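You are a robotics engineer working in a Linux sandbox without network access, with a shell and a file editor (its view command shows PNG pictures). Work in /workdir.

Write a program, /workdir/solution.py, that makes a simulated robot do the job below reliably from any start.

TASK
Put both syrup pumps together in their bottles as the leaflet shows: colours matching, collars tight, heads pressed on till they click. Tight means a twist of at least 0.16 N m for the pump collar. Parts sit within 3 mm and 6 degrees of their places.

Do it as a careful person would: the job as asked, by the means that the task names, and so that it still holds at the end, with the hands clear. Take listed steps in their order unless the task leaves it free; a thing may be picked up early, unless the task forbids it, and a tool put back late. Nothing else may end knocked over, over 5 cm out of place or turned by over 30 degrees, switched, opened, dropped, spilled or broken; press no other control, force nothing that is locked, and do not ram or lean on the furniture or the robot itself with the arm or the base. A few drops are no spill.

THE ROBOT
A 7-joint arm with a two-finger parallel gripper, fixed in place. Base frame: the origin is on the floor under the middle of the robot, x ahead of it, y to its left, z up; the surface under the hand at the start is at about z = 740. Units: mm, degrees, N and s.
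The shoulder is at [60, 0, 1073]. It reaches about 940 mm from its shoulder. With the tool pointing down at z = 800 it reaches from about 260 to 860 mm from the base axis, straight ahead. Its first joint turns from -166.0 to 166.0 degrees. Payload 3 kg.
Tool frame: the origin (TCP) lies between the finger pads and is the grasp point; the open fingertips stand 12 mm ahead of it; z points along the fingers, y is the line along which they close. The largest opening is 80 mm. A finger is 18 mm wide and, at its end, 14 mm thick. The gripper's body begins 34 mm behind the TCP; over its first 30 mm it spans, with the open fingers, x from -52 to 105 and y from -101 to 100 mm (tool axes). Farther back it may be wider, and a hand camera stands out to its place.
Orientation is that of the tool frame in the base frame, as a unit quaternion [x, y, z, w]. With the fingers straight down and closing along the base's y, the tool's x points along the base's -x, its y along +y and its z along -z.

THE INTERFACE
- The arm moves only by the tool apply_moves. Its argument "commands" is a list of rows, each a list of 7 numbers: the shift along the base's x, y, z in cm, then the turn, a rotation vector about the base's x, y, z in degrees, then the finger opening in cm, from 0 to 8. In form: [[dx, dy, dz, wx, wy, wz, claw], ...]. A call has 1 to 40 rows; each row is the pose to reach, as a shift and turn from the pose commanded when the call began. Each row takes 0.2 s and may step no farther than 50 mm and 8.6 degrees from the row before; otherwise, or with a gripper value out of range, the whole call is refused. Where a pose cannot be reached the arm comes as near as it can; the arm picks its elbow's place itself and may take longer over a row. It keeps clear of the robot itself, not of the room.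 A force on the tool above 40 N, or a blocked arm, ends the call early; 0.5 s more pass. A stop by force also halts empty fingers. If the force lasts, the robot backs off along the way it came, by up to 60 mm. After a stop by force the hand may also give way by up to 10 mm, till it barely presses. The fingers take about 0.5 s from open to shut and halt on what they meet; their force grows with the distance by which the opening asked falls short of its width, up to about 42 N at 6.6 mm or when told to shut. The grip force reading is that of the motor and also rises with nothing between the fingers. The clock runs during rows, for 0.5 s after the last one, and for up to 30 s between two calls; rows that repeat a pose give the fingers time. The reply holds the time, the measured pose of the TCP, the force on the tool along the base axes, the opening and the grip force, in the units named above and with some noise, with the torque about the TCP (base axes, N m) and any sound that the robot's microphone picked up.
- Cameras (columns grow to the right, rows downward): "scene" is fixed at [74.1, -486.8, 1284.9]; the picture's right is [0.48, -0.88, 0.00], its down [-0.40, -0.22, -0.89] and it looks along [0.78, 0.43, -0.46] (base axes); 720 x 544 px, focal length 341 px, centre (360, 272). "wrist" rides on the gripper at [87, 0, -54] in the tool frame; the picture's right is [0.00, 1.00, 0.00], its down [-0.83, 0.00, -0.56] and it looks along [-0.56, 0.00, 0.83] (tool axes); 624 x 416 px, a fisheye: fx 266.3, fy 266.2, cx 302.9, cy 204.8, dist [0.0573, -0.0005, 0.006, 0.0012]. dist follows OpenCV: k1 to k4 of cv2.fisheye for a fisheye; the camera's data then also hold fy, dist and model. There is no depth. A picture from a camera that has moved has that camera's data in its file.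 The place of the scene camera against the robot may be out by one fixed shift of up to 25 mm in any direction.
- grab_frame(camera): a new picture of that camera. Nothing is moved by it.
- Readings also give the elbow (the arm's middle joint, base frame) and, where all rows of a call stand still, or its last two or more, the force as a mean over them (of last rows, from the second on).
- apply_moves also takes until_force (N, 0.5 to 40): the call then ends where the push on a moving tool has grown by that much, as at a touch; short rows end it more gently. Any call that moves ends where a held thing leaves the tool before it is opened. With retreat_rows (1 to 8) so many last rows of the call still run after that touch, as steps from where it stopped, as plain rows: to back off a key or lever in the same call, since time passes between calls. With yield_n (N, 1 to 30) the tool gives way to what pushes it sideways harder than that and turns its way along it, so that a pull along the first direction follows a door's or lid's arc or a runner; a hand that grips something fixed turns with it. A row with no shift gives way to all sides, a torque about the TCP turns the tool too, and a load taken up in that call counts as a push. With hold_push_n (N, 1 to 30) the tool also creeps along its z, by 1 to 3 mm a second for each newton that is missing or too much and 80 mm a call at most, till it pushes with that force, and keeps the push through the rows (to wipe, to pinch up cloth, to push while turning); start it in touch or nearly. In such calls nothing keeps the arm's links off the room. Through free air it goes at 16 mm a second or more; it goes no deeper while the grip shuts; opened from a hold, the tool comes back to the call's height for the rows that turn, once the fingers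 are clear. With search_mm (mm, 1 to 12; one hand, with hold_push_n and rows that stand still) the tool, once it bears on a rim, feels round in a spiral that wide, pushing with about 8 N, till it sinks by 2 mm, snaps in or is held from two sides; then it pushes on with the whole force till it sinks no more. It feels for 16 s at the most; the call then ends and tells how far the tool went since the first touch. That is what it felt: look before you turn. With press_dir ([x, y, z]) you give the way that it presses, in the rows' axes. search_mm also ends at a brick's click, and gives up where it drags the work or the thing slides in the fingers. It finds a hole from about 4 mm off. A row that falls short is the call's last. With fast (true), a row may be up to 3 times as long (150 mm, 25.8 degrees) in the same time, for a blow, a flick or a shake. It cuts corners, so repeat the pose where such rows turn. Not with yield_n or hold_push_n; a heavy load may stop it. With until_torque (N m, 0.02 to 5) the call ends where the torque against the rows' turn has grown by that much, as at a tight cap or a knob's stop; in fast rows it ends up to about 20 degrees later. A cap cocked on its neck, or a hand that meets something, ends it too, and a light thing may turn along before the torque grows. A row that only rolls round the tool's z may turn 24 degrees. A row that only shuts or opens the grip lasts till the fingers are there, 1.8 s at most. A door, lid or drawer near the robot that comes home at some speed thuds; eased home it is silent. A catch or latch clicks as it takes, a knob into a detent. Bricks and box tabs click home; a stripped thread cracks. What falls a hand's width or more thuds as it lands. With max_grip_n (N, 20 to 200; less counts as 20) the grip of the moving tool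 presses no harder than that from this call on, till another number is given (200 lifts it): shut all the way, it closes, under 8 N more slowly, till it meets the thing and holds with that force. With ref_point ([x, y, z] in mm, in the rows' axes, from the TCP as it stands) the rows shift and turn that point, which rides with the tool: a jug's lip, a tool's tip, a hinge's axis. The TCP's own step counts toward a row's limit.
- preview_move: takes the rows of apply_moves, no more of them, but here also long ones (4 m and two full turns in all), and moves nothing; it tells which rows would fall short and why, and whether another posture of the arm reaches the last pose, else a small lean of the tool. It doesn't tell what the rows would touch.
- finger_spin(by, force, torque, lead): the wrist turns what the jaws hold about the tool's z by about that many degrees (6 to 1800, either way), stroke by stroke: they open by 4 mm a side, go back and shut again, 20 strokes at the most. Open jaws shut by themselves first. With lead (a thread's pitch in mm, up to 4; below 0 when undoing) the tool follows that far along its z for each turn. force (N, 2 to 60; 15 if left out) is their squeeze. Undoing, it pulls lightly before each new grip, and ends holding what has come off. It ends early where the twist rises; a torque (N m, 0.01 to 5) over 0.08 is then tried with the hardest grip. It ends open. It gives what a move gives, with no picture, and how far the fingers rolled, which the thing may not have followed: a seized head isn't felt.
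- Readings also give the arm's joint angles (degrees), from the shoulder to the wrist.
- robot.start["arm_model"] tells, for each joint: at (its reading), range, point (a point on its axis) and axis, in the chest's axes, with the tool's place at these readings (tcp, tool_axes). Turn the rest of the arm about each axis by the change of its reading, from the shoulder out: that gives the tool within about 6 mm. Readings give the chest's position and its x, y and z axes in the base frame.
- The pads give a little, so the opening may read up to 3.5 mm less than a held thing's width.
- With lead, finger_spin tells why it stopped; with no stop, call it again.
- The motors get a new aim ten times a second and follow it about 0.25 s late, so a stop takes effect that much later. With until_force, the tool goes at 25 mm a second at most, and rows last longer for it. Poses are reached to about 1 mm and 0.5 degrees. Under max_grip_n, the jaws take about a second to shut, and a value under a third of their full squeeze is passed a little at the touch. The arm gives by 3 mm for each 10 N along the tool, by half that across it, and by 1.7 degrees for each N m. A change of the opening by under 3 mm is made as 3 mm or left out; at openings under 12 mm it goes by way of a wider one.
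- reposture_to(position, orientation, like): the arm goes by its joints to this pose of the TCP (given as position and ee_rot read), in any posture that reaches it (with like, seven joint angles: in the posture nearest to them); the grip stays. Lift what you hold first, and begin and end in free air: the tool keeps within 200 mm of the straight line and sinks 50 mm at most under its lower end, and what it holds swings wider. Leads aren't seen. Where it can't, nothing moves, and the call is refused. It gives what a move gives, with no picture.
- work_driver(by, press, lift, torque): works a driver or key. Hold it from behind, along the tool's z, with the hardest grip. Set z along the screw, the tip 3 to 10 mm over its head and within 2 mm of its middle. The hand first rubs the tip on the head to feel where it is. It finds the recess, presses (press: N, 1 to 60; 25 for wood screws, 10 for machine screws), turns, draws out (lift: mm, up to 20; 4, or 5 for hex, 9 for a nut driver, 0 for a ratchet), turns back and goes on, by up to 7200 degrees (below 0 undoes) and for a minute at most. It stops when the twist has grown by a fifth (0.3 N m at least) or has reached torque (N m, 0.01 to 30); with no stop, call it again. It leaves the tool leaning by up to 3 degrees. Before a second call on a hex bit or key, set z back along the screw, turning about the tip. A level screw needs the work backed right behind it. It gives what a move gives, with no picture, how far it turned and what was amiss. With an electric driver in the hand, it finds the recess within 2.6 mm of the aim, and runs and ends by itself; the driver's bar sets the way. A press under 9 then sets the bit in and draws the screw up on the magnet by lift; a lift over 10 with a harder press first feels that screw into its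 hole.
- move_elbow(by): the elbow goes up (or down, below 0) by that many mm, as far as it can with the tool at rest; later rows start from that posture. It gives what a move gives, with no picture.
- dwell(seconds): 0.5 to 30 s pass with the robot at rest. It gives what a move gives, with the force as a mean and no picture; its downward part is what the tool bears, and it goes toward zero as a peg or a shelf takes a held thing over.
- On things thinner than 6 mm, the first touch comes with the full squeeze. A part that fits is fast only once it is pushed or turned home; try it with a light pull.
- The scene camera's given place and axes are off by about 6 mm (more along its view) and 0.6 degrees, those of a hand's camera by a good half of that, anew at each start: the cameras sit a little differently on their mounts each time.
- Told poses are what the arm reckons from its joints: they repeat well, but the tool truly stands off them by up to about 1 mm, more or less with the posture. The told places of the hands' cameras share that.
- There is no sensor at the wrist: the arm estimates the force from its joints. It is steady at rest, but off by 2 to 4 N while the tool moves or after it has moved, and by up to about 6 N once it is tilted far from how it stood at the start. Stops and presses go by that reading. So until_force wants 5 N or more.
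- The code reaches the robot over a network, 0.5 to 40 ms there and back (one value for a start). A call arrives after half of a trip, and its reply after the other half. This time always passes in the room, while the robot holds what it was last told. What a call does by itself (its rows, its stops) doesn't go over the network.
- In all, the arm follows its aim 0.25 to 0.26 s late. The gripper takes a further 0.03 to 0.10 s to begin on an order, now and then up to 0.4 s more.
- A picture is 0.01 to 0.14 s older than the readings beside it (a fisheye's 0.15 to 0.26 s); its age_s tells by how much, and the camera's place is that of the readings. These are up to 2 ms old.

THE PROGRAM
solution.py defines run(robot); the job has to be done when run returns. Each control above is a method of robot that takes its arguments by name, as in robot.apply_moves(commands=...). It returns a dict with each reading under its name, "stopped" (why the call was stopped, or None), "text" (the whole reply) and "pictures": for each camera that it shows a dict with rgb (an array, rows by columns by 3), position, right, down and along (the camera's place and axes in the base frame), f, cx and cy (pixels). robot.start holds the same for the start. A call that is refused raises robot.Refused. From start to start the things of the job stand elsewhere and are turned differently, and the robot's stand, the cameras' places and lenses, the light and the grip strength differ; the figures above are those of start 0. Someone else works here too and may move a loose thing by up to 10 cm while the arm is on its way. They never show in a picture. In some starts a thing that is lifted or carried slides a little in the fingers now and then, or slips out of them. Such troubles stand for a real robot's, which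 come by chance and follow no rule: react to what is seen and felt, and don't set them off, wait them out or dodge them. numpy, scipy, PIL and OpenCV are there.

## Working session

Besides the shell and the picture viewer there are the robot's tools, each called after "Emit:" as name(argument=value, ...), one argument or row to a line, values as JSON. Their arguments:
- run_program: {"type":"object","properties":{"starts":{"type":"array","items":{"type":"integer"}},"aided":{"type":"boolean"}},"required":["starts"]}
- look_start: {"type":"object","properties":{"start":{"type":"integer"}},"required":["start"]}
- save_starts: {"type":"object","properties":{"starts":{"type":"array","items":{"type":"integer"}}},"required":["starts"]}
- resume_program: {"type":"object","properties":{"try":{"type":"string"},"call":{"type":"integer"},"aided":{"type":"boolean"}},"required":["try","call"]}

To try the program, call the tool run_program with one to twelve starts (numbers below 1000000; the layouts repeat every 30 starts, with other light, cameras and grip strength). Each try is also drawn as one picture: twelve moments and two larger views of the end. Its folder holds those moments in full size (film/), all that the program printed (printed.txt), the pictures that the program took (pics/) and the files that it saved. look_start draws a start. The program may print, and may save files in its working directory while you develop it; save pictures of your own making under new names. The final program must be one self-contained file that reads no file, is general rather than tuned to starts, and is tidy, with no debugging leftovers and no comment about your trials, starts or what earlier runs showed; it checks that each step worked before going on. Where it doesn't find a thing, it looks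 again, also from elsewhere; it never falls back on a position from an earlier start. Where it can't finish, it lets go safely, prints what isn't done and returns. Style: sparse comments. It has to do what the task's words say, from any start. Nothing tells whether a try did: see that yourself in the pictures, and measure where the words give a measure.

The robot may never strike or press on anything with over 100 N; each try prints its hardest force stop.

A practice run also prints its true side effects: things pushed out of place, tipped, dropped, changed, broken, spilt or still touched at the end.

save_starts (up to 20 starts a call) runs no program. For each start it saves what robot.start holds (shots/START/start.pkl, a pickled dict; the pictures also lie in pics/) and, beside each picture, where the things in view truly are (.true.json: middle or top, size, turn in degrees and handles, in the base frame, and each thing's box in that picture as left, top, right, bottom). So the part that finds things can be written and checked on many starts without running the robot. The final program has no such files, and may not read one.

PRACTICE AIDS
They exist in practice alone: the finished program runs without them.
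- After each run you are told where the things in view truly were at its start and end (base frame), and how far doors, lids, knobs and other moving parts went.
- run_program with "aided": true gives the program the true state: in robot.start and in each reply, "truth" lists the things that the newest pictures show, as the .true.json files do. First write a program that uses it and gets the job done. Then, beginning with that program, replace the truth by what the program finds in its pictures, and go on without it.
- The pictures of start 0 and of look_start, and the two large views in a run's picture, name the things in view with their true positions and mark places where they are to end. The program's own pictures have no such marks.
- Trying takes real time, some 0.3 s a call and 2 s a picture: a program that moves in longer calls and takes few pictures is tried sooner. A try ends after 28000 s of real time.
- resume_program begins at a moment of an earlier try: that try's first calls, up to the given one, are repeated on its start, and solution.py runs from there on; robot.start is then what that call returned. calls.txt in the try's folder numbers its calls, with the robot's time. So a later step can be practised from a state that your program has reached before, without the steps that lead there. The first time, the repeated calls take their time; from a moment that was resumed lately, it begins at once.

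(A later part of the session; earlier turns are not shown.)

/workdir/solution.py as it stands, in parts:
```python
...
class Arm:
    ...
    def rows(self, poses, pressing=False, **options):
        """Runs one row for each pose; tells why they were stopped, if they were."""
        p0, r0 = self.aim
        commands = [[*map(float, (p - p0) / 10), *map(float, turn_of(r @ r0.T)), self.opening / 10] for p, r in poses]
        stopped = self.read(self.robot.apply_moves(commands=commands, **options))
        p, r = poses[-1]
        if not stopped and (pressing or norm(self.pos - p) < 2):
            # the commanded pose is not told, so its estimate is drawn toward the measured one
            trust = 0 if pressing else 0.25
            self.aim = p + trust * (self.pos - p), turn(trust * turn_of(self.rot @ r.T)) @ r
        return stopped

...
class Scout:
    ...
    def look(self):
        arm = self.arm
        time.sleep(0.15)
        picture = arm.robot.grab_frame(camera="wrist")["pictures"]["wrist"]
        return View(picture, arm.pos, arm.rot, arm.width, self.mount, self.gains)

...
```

Emit:
run_program(
  starts=[76,77,78,80,81,82,84,85,86,87,99,103],
  aided=false,
)

```text
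start 76: the program ran to its end; ended at 666 s after 290 calls; force stops 0; side effects: none; picture: runs/027_start76/film.png
truly, at the start (base frame, mm): syrup stand middle [752.0, 148.0, 803.0], turned 147.0 degrees; pump barrel middle [622.0, -168.0, 761.0], turned 11.0 degrees; pump spring middle [560.0, -138.0, 764.0], turned 120.0 degrees; red plunger middle [785.0, -73.0, 774.0], turned -68.0 degrees; pump barrel middle [722.0, -155.0, 761.0], turned -112.0 degrees; pump spring middle [561.0, -236.0, 764.0], turned 123.0 degrees; green plunger middle [852.0, -30.0, 747.0], turned -81.0 degrees; pump collar middle [720.0, 380.0, 760.0], turned 90.0 degrees; red pump head middle [605.0, 480.0, 756.0], turned 90.0 degrees; pump collar middle [720.0, 480.0, 760.0], turned 90.0 degrees; green pump head middle [605.0, 380.0, 756.0], turned 90.0 degrees; syrup pump leaflet middle [384.0, 138.0, 873.0], turned 90.0 degrees; drying board middle [667.0, -147.0, 782.0], turned 91.0 degrees
truly, at the end (base frame, mm): syrup stand middle [752.0, 148.0, 803.0], turned 147.0 degrees; red plunger middle [804.0, 113.0, 893.0], turned -42.0 degrees; pump collar middle [804.0, 114.0, 871.0], turned 59.0 degrees; red pump head middle [812.0, 126.0, 918.0], turned 147.0 degrees; pump collar middle [700.0, 182.0, 871.0], turned 61.0 degrees; green pump head middle [708.0, 195.0, 918.0], turned 147.0 degrees; syrup pump leaflet middle [384.0, 138.0, 873.0], turned 90.0 degrees; pump tray middle [660.0, 430.0, 746.0], turned 90.0 degrees; drying board middle [667.0, -147.0, 782.0], turned 91.0 degrees

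start 77: the program ran to its end; ended at 672 s after 298 calls; force stops 0; side effects: none; picture: runs/027_start77/film.png
truly, at the start (base frame, mm): syrup stand middle [613.0, -355.0, 803.0], turned 114.0 degrees; pump barrel middle [301.0, -589.0, 761.0], turned 62.0 degrees; pump spring middle [228.0, -520.0, 764.0], turned -163.0 degrees; red plunger middle [438.0, -595.0, 774.0], turned -129.0 degrees; pump barrel middle [257.0, -394.0, 754.0], turned -152.0 degrees; pump spring middle [375.0, -432.0, 764.0], turned 30.0 degrees; green plunger middle [557.0, -497.0, 774.0], turned 135.0 degrees; pump collar middle [778.0, -169.0, 760.0], turned 45.0 degrees; red pump head middle [767.0, -17.0, 756.0], turned 45.0 degrees; pump collar middle [849.0, -99.0, 760.0], turned 45.0 degrees; green pump head middle [696.0, -88.0, 756.0], turned 45.0 degrees; drying board middle [365.0, -506.0, 782.0], turned 46.0 degrees
truly, at the end (base frame, mm): syrup stand middle [612.0, -354.0, 803.0], turned 114.0 degrees; red plunger middle [638.0, -411.0, 893.0], turned -90.0 degrees; green plunger middle [588.0, -298.0, 893.0], turned 59.0 degrees; pump collar middle [638.0, -411.0, 871.0], turned 17.0 degrees; red pump head middle [652.0, -405.0, 918.0], turned 113.0 degrees; pump collar middle [587.0, -298.0, 871.0], turned 13.0 degrees; green pump head middle [601.0, -292.0, 918.0], turned 114.0 degrees; syrup pump leaflet middle [370.0, -115.0, 873.0], turned 46.0 degrees; pump tray middle [771.0, -92.0, 746.0], turned 45.0 degrees; drying board middle [365.0, -506.0, 782.0], turned 46.0 degrees

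start 78: the program ran to its end; ended at 782 s after 326 calls; force stops 0; side effects: none; picture: runs/027_start78/film.png
truly, at the start (base frame, mm): syrup stand middle [555.0, -458.0, 803.0], turned -22.0 degrees; pump barrel middle [202.0, -636.0, 761.0], turned 61.0 degrees; pump spring middle [200.0, -571.0, 764.0], turned -126.0 degrees; red plunger middle [567.0, -666.0, 765.0], turned -132.0 degrees; pump barrel middle [263.0, -536.0, 760.0], turned -92.0 degrees; pump spring middle [299.0, -566.0, 764.0], turned 70.0 degrees; green plunger middle [533.0, -695.0, 765.0], turned -135.0 degrees; pump collar middle [743.0, -275.0, 760.0], turned 45.0 degrees; red pump head middle [732.0, -123.0, 756.0], turned 45.0 degrees; pump collar middle [813.0, -205.0, 760.0], turned 45.0 degrees; green pump head middle [661.0, -194.0, 756.0], turned 45.0 degrees; syrup pump leaflet middle [342.0, -208.0, 873.0], turned 44.0 degrees
truly, at the end (base frame, mm): syrup stand middle [555.0, -455.0, 803.0], turned -21.0 degrees; pump collar middle [497.0, -433.0, 871.0], turned 11.0 degrees; red pump head middle [491.0, -448.0, 918.0], turned -21.0 degrees; pump collar middle [613.0, -477.0, 871.0], turned 59.0 degrees; green pump head middle [608.0, -491.0, 918.0], turned -21.0 degrees; pump tray middle [735.0, -198.0, 746.0], turned 45.0 degrees; syrup pump leaflet middle [342.0, -208.0, 873.0], turned 44.0 degrees; drying board middle [326.0, -608.0, 782.0], turned 45.0 degrees

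start 80: the program ran to its end; ended at 640 s after 286 calls; force stops 0; side effects: none; picture: runs/027_start80/film.png
truly, at the start (base frame, mm): syrup stand middle [606.0, 75.0, 803.0], turned 168.0 degrees; pump barrel middle [665.0, -251.0, 761.0], turned 34.0 degrees; pump spring middle [551.0, -287.0, 764.0], turned -98.0 degrees; red plunger middle [717.0, -337.0, 774.0], turned -75.0 degrees; pump barrel middle [600.0, -312.0, 761.0], turned 145.0 degrees; pump spring middle [564.0, -191.0, 764.0], turned 63.0 degrees; green plunger middle [745.0, -212.0, 774.0], turned -140.0 degrees; pump collar middle [670.0, 330.0, 760.0], turned 90.0 degrees; red pump head middle [555.0, 430.0, 756.0], turned 90.0 degrees; pump collar middle [670.0, 430.0, 760.0], turned 90.0 degrees; green pump head middle [555.0, 330.0, 756.0], turned 90.0 degrees; syrup pump leaflet middle [345.0, 60.0, 873.0], turned 89.0 degrees; drying board middle [610.0, -200.0, 782.0], turned 90.0 degrees
truly, at the end (base frame, mm): syrup stand middle [606.0, 74.0, 803.0], turned 168.0 degrees; red plunger middle [667.0, 62.0, 893.0], turned -12.0 degrees; pump collar middle [667.0, 62.0, 871.0], turned 68.0 degrees; red pump head middle [670.0, 77.0, 918.0], turned 169.0 degrees; pump collar middle [545.0, 87.0, 871.0], turned 67.0 degrees; green pump head middle [548.0, 102.0, 918.0], turned 169.0 degrees; syrup pump leaflet middle [345.0, 60.0, 873.0], turned 89.0 degrees; drying board middle [610.0, -200.0, 782.0], turned 90.0 degrees; pump tray middle [610.0, 380.0, 746.0], turned 90.0 degrees

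start 81: the program ran to its end; ended at 672 s after 293 calls; force stops 0; side effects: none; picture: runs/027_start81/film.png
truly, at the start (base frame, mm): syrup stand middle [643.0, 42.0, 803.0], turned -79.0 degrees; pump barrel middle [568.0, -301.0, 761.0], turned 59.0 degrees; pump spring middle [609.0, -349.0, 764.0], turned -9.0 degrees; red plunger middle [718.0, -377.0, 774.0], turned 74.0 degrees; pump barrel middle [564.0, -235.0, 761.0], turned 93.0 degrees; pump spring middle [641.0, -213.0, 764.0], turned 76.0 degrees; green plunger middle [796.0, -224.0, 765.0], turned 106.0 degrees; pump collar middle [670.0, 280.0, 760.0], turned 90.0 degrees; red pump head middle [555.0, 380.0, 756.0], turned 90.0 degrees; pump collar middle [670.0, 380.0, 760.0], turned 90.0 degrees; green pump head middle [555.0, 280.0, 756.0], turned 90.0 degrees; syrup pump leaflet middle [340.0, 62.0, 873.0], turned 91.0 degrees; drying board middle [610.0, -250.0, 782.0], turned 90.0 degrees
truly, at the end (base frame, mm): syrup stand middle [643.0, 42.0, 803.0], turned -79.0 degrees; red plunger middle [631.0, 103.0, 893.0], turned 145.0 degrees; pump collar middle [655.0, -18.0, 870.0], turned 70.0 degrees; red pump head middle [617.0, 100.0, 917.0], turned -79.0 degrees; pump collar middle [631.0, 103.0, 871.0], turned 76.0 degrees; green pump head middle [640.0, -21.0, 917.0], turned -77.0 degrees; drying board middle [610.0, -250.0, 782.0], turned 90.0 degrees; syrup pump leaflet middle [340.0, 62.0, 873.0], turned 91.0 degrees
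truly, parts that move: snack box right back ear turns from 90 (shut) to 0 (open) degrees: 0 at the start, 0 to 0 on the way, 0 at the end; snack box back wall turns from 90 (shut) to 0 (open) degrees: 0 at the start, 0 to 0 on the way, 0 at the end

start 82: the program ran to its end; ended at 670 s after 292 calls; force stops 0; side effects: none; picture: runs/027_start82/film.png
truly, at the start (base frame, mm): syrup stand middle [701.0, 154.0, 803.0], turned -8.0 degrees; pump barrel middle [595.0, -147.0, 761.0], turned 85.0 degrees; pump spring middle [679.0, -245.0, 764.0], turned 63.0 degrees; red plunger middle [792.0, -150.0, 774.0], turned -57.0 degrees; pump barrel middle [711.0, -183.0, 761.0], turned -27.0 degrees; pump spring middle [576.0, -249.0, 764.0], turned -62.0 degrees; green plunger middle [893.0, -219.0, 765.0], turned 118.0 degrees; pump collar middle [720.0, 380.0, 760.0], turned 90.0 degrees; red pump head middle [605.0, 480.0, 756.0], turned 90.0 degrees; pump collar middle [720.0, 480.0, 760.0], turned 90.0 degrees; green pump head middle [605.0, 380.0, 756.0], turned 90.0 degrees; syrup pump leaflet middle [391.0, 161.0, 873.0], turned 91.0 degrees
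truly, at the end (base frame, mm): syrup stand middle [700.0, 154.0, 803.0], turned -8.0 degrees; red plunger middle [638.0, 163.0, 893.0], turned -81.0 degrees; green plunger middle [760.0, 146.0, 893.0], turned 169.0 degrees; pump collar middle [638.0, 163.0, 871.0], turned 69.0 degrees; red pump head middle [636.0, 148.0, 918.0], turned -8.0 degrees; pump collar middle [761.0, 146.0, 870.0], turned 68.0 degrees; green pump head middle [758.0, 132.0, 917.0], turned -8.0 degrees; syrup pump leaflet middle [391.0, 161.0, 873.0], turned 91.0 degrees; pump tray middle [660.0, 430.0, 746.0], turned 90.0 degrees; drying board middle [660.0, -150.0, 782.0], turned 90.0 degrees

start 84: the program ran to its end; ended at 693 s after 278 calls; force stops 0; side effects: none; picture: runs/027_start84/film.png
truly, at the start (base frame, mm): syrup stand middle [631.0, 92.0, 803.0], turned -97.0 degrees; pump barrel middle [581.0, -162.0, 761.0], turned -148.0 degrees; pump spring middle [521.0, -194.0, 764.0], turned 45.0 degrees; red plunger middle [682.0, -105.0, 774.0], turned -127.0 degrees; pump barrel middle [445.0, -192.0, 754.0], turned 48.0 degrees; pump spring middle [611.0, -304.0, 764.0], turned -99.0 degrees; green plunger middle [742.0, -215.0, 774.0], turned 163.0 degrees; pump collar middle [670.0, 330.0, 760.0], turned 90.0 degrees; red pump head middle [555.0, 430.0, 756.0], turned 90.0 degrees; pump collar middle [670.0, 430.0, 760.0], turned 90.0 degrees; green pump head middle [555.0, 330.0, 756.0], turned 90.0 degrees; syrup pump leaflet middle [354.0, 90.0, 873.0], turned 91.0 degrees; pump tray middle [610.0, 380.0, 746.0], turned 90.0 degrees
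truly, at the end (base frame, mm): syrup stand middle [631.0, 92.0, 803.0], turned -97.0 degrees; red plunger middle [639.0, 154.0, 893.0], turned -105.0 degrees; pump collar middle [623.0, 31.0, 871.0], turned 70.0 degrees; red pump head middle [624.0, 156.0, 918.0], turned -97.0 degrees; pump collar middle [639.0, 154.0, 870.0], turned 67.0 degrees; green pump head middle [609.0, 32.0, 918.0], turned -97.0 degrees; syrup pump leaflet middle [354.0, 90.0, 873.0], turned 91.0 degrees; drying board middle [610.0, -200.0, 782.0], turned 90.0 degrees

start 85: the program ran to its end; ended at 711 s after 318 calls; force stops 0; side effects: none; picture: runs/027_start85/film.png
truly, at the start (base frame, mm): syrup stand middle [642.0, 152.0, 803.0], turned 89.0 degrees; pump barrel middle [699.0, -125.0, 761.0], turned -173.0 degrees; pump spring middle [561.0, -275.0, 764.0], turned -177.0 degrees; red plunger middle [850.0, -208.0, 747.0], turned -89.0 degrees; pump barrel middle [519.0, -227.0, 760.0], turned 21.0 degrees; pump spring middle [662.0, -254.0, 764.0], turned -146.0 degrees; green plunger middle [807.0, -263.0, 774.0], turned -167.0 degrees; pump collar middle [720.0, 380.0, 760.0], turned 90.0 degrees; red pump head middle [605.0, 480.0, 756.0], turned 90.0 degrees; pump collar middle [720.0, 480.0, 760.0], turned 90.0 degrees; green pump head middle [605.0, 380.0, 756.0], turned 90.0 degrees; syrup pump leaflet middle [394.0, 134.0, 873.0], turned 90.0 degrees
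truly, at the end (base frame, mm): syrup stand middle [642.0, 153.0, 803.0], turned 89.0 degrees; red plunger middle [641.0, 91.0, 893.0], turned 68.0 degrees; pump collar middle [640.0, 91.0, 871.0], turned 106.0 degrees; red pump head middle [656.0, 90.0, 918.0], turned 87.0 degrees; pump collar middle [643.0, 214.0, 871.0], turned 92.0 degrees; green pump head middle [658.0, 214.0, 918.0], turned 87.0 degrees; syrup pump leaflet middle [394.0, 134.0, 873.0], turned 90.0 degrees; pump tray middle [660.0, 430.0, 746.0], turned 90.0 degrees
truly, parts that move: snack box right back ear turns from 90 (shut) to 0 (open) degrees: 0 at the start, 0 to 0 on the way, 0 at the end; snack box back wall turns from 90 (shut) to 0 (open) degrees: 0 at the start, 0 to 0 on the way, 0 at the end; snack box left back ear turns from 90 (shut) to 0 (open) degrees: 0 at the start, 0 to 0 on the way, 0 at the end

start 86: the program ran to its end; ended at 192 s after 78 calls; force stops 0; side effects: none; picture: runs/027_start86/film.png
truly, at the start (base frame, mm): syrup stand middle [654.0, 53.0, 803.0], turned 9.0 degrees; pump barrel middle [661.0, -309.0, 761.0], turned 7.0 degrees; pump spring middle [574.0, -139.0, 764.0], turned -77.0 degrees; red plunger middle [746.0, -280.0, 774.0], turned 103.0 degrees; pump barrel middle [434.0, -205.0, 755.0], turned 81.0 degrees; pump spring middle [617.0, -328.0, 764.0], turned -80.0 degrees; green plunger middle [802.0, -142.0, 765.0], turned 98.0 degrees; pump collar middle [670.0, 330.0, 760.0], turned 90.0 degrees; red pump head middle [555.0, 430.0, 756.0], turned 90.0 degrees; pump collar middle [670.0, 430.0, 760.0], turned 90.0 degrees; green pump head middle [555.0, 330.0, 756.0], turned 90.0 degrees; syrup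 pump leaflet middle [337.0, 103.0, 873.0], turned 89.0 degrees; drying board middle [610.0, -200.0, 782.0], turned 90.0 degrees
truly, at the end (base frame, mm): syrup stand middle [654.0, 53.0, 803.0], turned 9.0 degrees; pump barrel middle [683.0, -20.0, 752.0], turned 104.0 degrees; pump spring middle [574.0, -139.0, 764.0], turned -77.0 degrees; red plunger middle [746.0, -280.0, 774.0], turned 103.0 degrees; pump barrel middle [593.0, 43.0, 819.0], turned -133.0 degrees; pump spring middle [617.0, -328.0, 764.0], turned -80.0 degrees; green plunger middle [802.0, -142.0, 765.0], turned 98.0 degrees; pump collar middle [670.0, 330.0, 760.0], turned 90.0 degrees; red pump head middle [555.0, 430.0, 756.0], turned 90.0 degrees; pump collar middle [670.0, 430.0, 760.0], turned 90.0 degrees; green pump head middle [555.0, 330.0, 756.0], turned 90.0 degrees; syrup pump leaflet middle [337.0, 103.0, 873.0], turned 89.0 degrees; drying board middle [610.0, -200.0, 782.0], turned 90.0 degrees; pump tray middle [610.0, 380.0, 746.0], turned 90.0 degrees
Stopped because there is no way to take the barrel. Not done: barrel (green bottle), spring (red bottle), spring (green bottle), plunger (red bottle), plunger (green bottle), collar (red bottle), collar (green bottle), head (red bottle), head (green bottle).

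start 87: the program ran to its end; ended at 636 s after 274 calls; force stops 0; side effects: none; picture: runs/027_start87/film.png
truly, at the start (base frame, mm): syrup stand middle [654.0, 182.0, 803.0], turned 4.0 degrees; pump barrel middle [595.0, -226.0, 761.0], turned -97.0 degrees; pump spring middle [581.0, -109.0, 764.0], turned 127.0 degrees; red plunger middle [810.0, 30.0, 774.0], turned -35.0 degrees; pump barrel middle [672.0, -215.0, 761.0], turned 17.0 degrees; pump spring middle [643.0, -110.0, 764.0], turned 164.0 degrees; green plunger middle [785.0, -117.0, 774.0], turned -164.0 degrees; pump collar middle [720.0, 430.0, 760.0], turned 90.0 degrees; red pump head middle [605.0, 530.0, 756.0], turned 90.0 degrees; pump collar middle [720.0, 530.0, 760.0], turned 90.0 degrees; green pump head middle [605.0, 430.0, 756.0], turned 90.0 degrees; syrup pump leaflet middle [400.0, 190.0, 873.0], turned 90.0 degrees; drying board middle [704.0, -112.0, 782.0], turned 94.0 degrees
truly, at the end (base frame, mm): syrup stand middle [655.0, 182.0, 803.0], turned 4.0 degrees; red plunger middle [593.0, 177.0, 893.0], turned -33.0 degrees; pump collar middle [593.0, 177.0, 871.0], turned 69.0 degrees; red pump head middle [594.0, 162.0, 918.0], turned 4.0 degrees; pump collar middle [716.0, 186.0, 871.0], turned 95.0 degrees; green pump head middle [718.0, 172.0, 918.0], turned 5.0 degrees; syrup pump leaflet middle [400.0, 190.0, 873.0], turned 90.0 degrees; drying board middle [704.0, -112.0, 782.0], turned 94.0 degrees; pump tray middle [660.0, 480.0, 746.0], turned 90.0 degrees
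truly, parts that move: snack box right back ear turns from 90 (shut) to 0 (open) degrees: 0 at the start, 0 to 0 on the way, 0 at the end; snack box back wall turns from 90 (shut) to 0 (open) degrees: 0 at the start, 0 to 0 on the way, 0 at the end; snack box left back ear turns from 90 (shut) to 0 (open) degrees: 0 at the start, 0 to 0 on the way, 0 at the end

start 99: the program ran to its end; ended at 628 s after 268 calls; force stops 0; side effects: none; picture: runs/027_start99/film.png
truly, at the start (base frame, mm): syrup stand middle [745.0, 58.0, 803.0], turned -157.0 degrees; pump barrel middle [505.0, -370.0, 754.0], turned -62.0 degrees; pump spring middle [693.0, -333.0, 764.0], turned -34.0 degrees; red plunger middle [801.0, -174.0, 774.0], turned 126.0 degrees; pump barrel middle [605.0, -209.0, 760.0], turned 141.0 degrees; pump spring middle [628.0, -322.0, 764.0], turned -8.0 degrees; green plunger middle [793.0, -215.0, 774.0], turned 166.0 degrees; pump collar middle [720.0, 280.0, 760.0], turned 90.0 degrees; red pump head middle [605.0, 380.0, 756.0], turned 90.0 degrees; pump collar middle [720.0, 380.0, 760.0], turned 90.0 degrees; green pump head middle [605.0, 280.0, 756.0], turned 90.0 degrees; syrup pump leaflet middle [394.0, 67.0, 873.0], turned 92.0 degrees; drying board middle [660.0, -250.0, 782.0], turned 90.0 degrees
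truly, at the end (base frame, mm): syrup stand middle [744.0, 58.0, 803.0], turned -157.0 degrees; red plunger middle [802.0, 81.0, 893.0], turned 118.0 degrees; pump collar middle [802.0, 81.0, 870.0], turned 98.0 degrees; red pump head middle [796.0, 95.0, 918.0], turned -157.0 degrees; pump collar middle [687.0, 34.0, 870.0], turned 52.0 degrees; green pump head middle [682.0, 47.0, 918.0], turned -157.0 degrees; syrup pump leaflet middle [394.0, 67.0, 873.0], turned 92.0 degrees; drying board middle [660.0, -250.0, 782.0], turned 90.0 degrees; pump tray middle [660.0, 330.0, 746.0], turned 90.0 degrees

start 103: the program ran to its end; ended at 647 s after 275 calls; force stops 0; side effects: none; picture: runs/027_start103/film.png
truly, at the start (base frame, mm): syrup stand middle [610.0, 18.0, 803.0], turned 22.0 degrees; pump barrel middle [567.0, -363.0, 761.0], turned -14.0 degrees; pump spring middle [483.0, -290.0, 764.0], turned 180.0 degrees; red plunger middle [686.0, -174.0, 774.0], turned -82.0 degrees; pump barrel middle [464.0, -372.0, 761.0], turned 68.0 degrees; pump spring middle [651.0, -277.0, 764.0], turned 116.0 degrees; green plunger middle [733.0, -313.0, 774.0], turned -20.0 degrees; pump collar middle [670.0, 280.0, 760.0], turned 90.0 degrees; red pump head middle [555.0, 380.0, 756.0], turned 90.0 degrees; pump collar middle [670.0, 380.0, 760.0], turned 90.0 degrees; green pump head middle [555.0, 280.0, 756.0], turned 90.0 degrees; syrup pump leaflet middle [342.0, 22.0, 873.0], turned 88.0 degrees
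truly, at the end (base frame, mm): syrup stand middle [608.0, 18.0, 803.0], turned 21.0 degrees; red plunger middle [550.0, -5.0, 893.0], turned -96.0 degrees; pump collar middle [550.0, -4.0, 870.0], turned 104.0 degrees; red pump head middle [555.0, -19.0, 918.0], turned 21.0 degrees; pump collar middle [666.0, 41.0, 871.0], turned 94.0 degrees; green pump head middle [671.0, 27.0, 918.0], turned 21.0 degrees; syrup pump leaflet middle [342.0, 22.0, 873.0], turned 88.0 degrees; pump tray middle [610.0, 330.0, 746.0], turned 90.0 degrees; drying board middle [618.0, -286.0, 782.0], turned 89.0 degrees
```

```bash
cd /workdir; cmp solution.py runs/027_start86/solution.py && echo same; cp solution.py dev/final_027.py; sed -n 48,80p runs/027_start86/calls.txt | sed 's/apply_moves/m/; s/grab_frame/G/' | tr '\n' ';'; python - <<'E'
import cv2,glob,numpy as np
F=sorted(glob.glob('/workdir/runs/027_start86/pics/*wrist.png'))[-9:]
ims=[]
for f in F:
    im=cv2.resize(cv2.imread(f)[::-1,::-1],(500,333)); cv2.putText(im,f.split('/')[-1],(3,15),0,.5,(0,255,255)); ims.append(im)
cv2.imwrite('/workdir/v.jpg',np.vstack([np.hstack(ims[i:i+3]) for i in (0,3,6)]))
E
```

```text
same
48 120.8 s m;49 121.0 s G;50 124.2 s m;51 124.3 s G;52 126.4 s m;53 128.0 s reposture_to;54 129.9 s m;55 130.1 s G;56 138.0 s m;57 138.1 s G;58 139.2 s m;59 142.1 s m;60 143.2 s m;61 144.5 s m;62 150.7 s m;63 151.9 s reposture_to;64 152.8 s m;65 153.0 s G;66 154.9 s m;67 158.4 s m;68 163.1 s m;69 164.2 s m;70 165.5 s m;71 169.4 s m;72 169.6 s G;73 172.8 s m;74 172.9 s G;75 176.2 s m;76 176.4 s G;77 191.2 s m;78 192.3 s m;
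```

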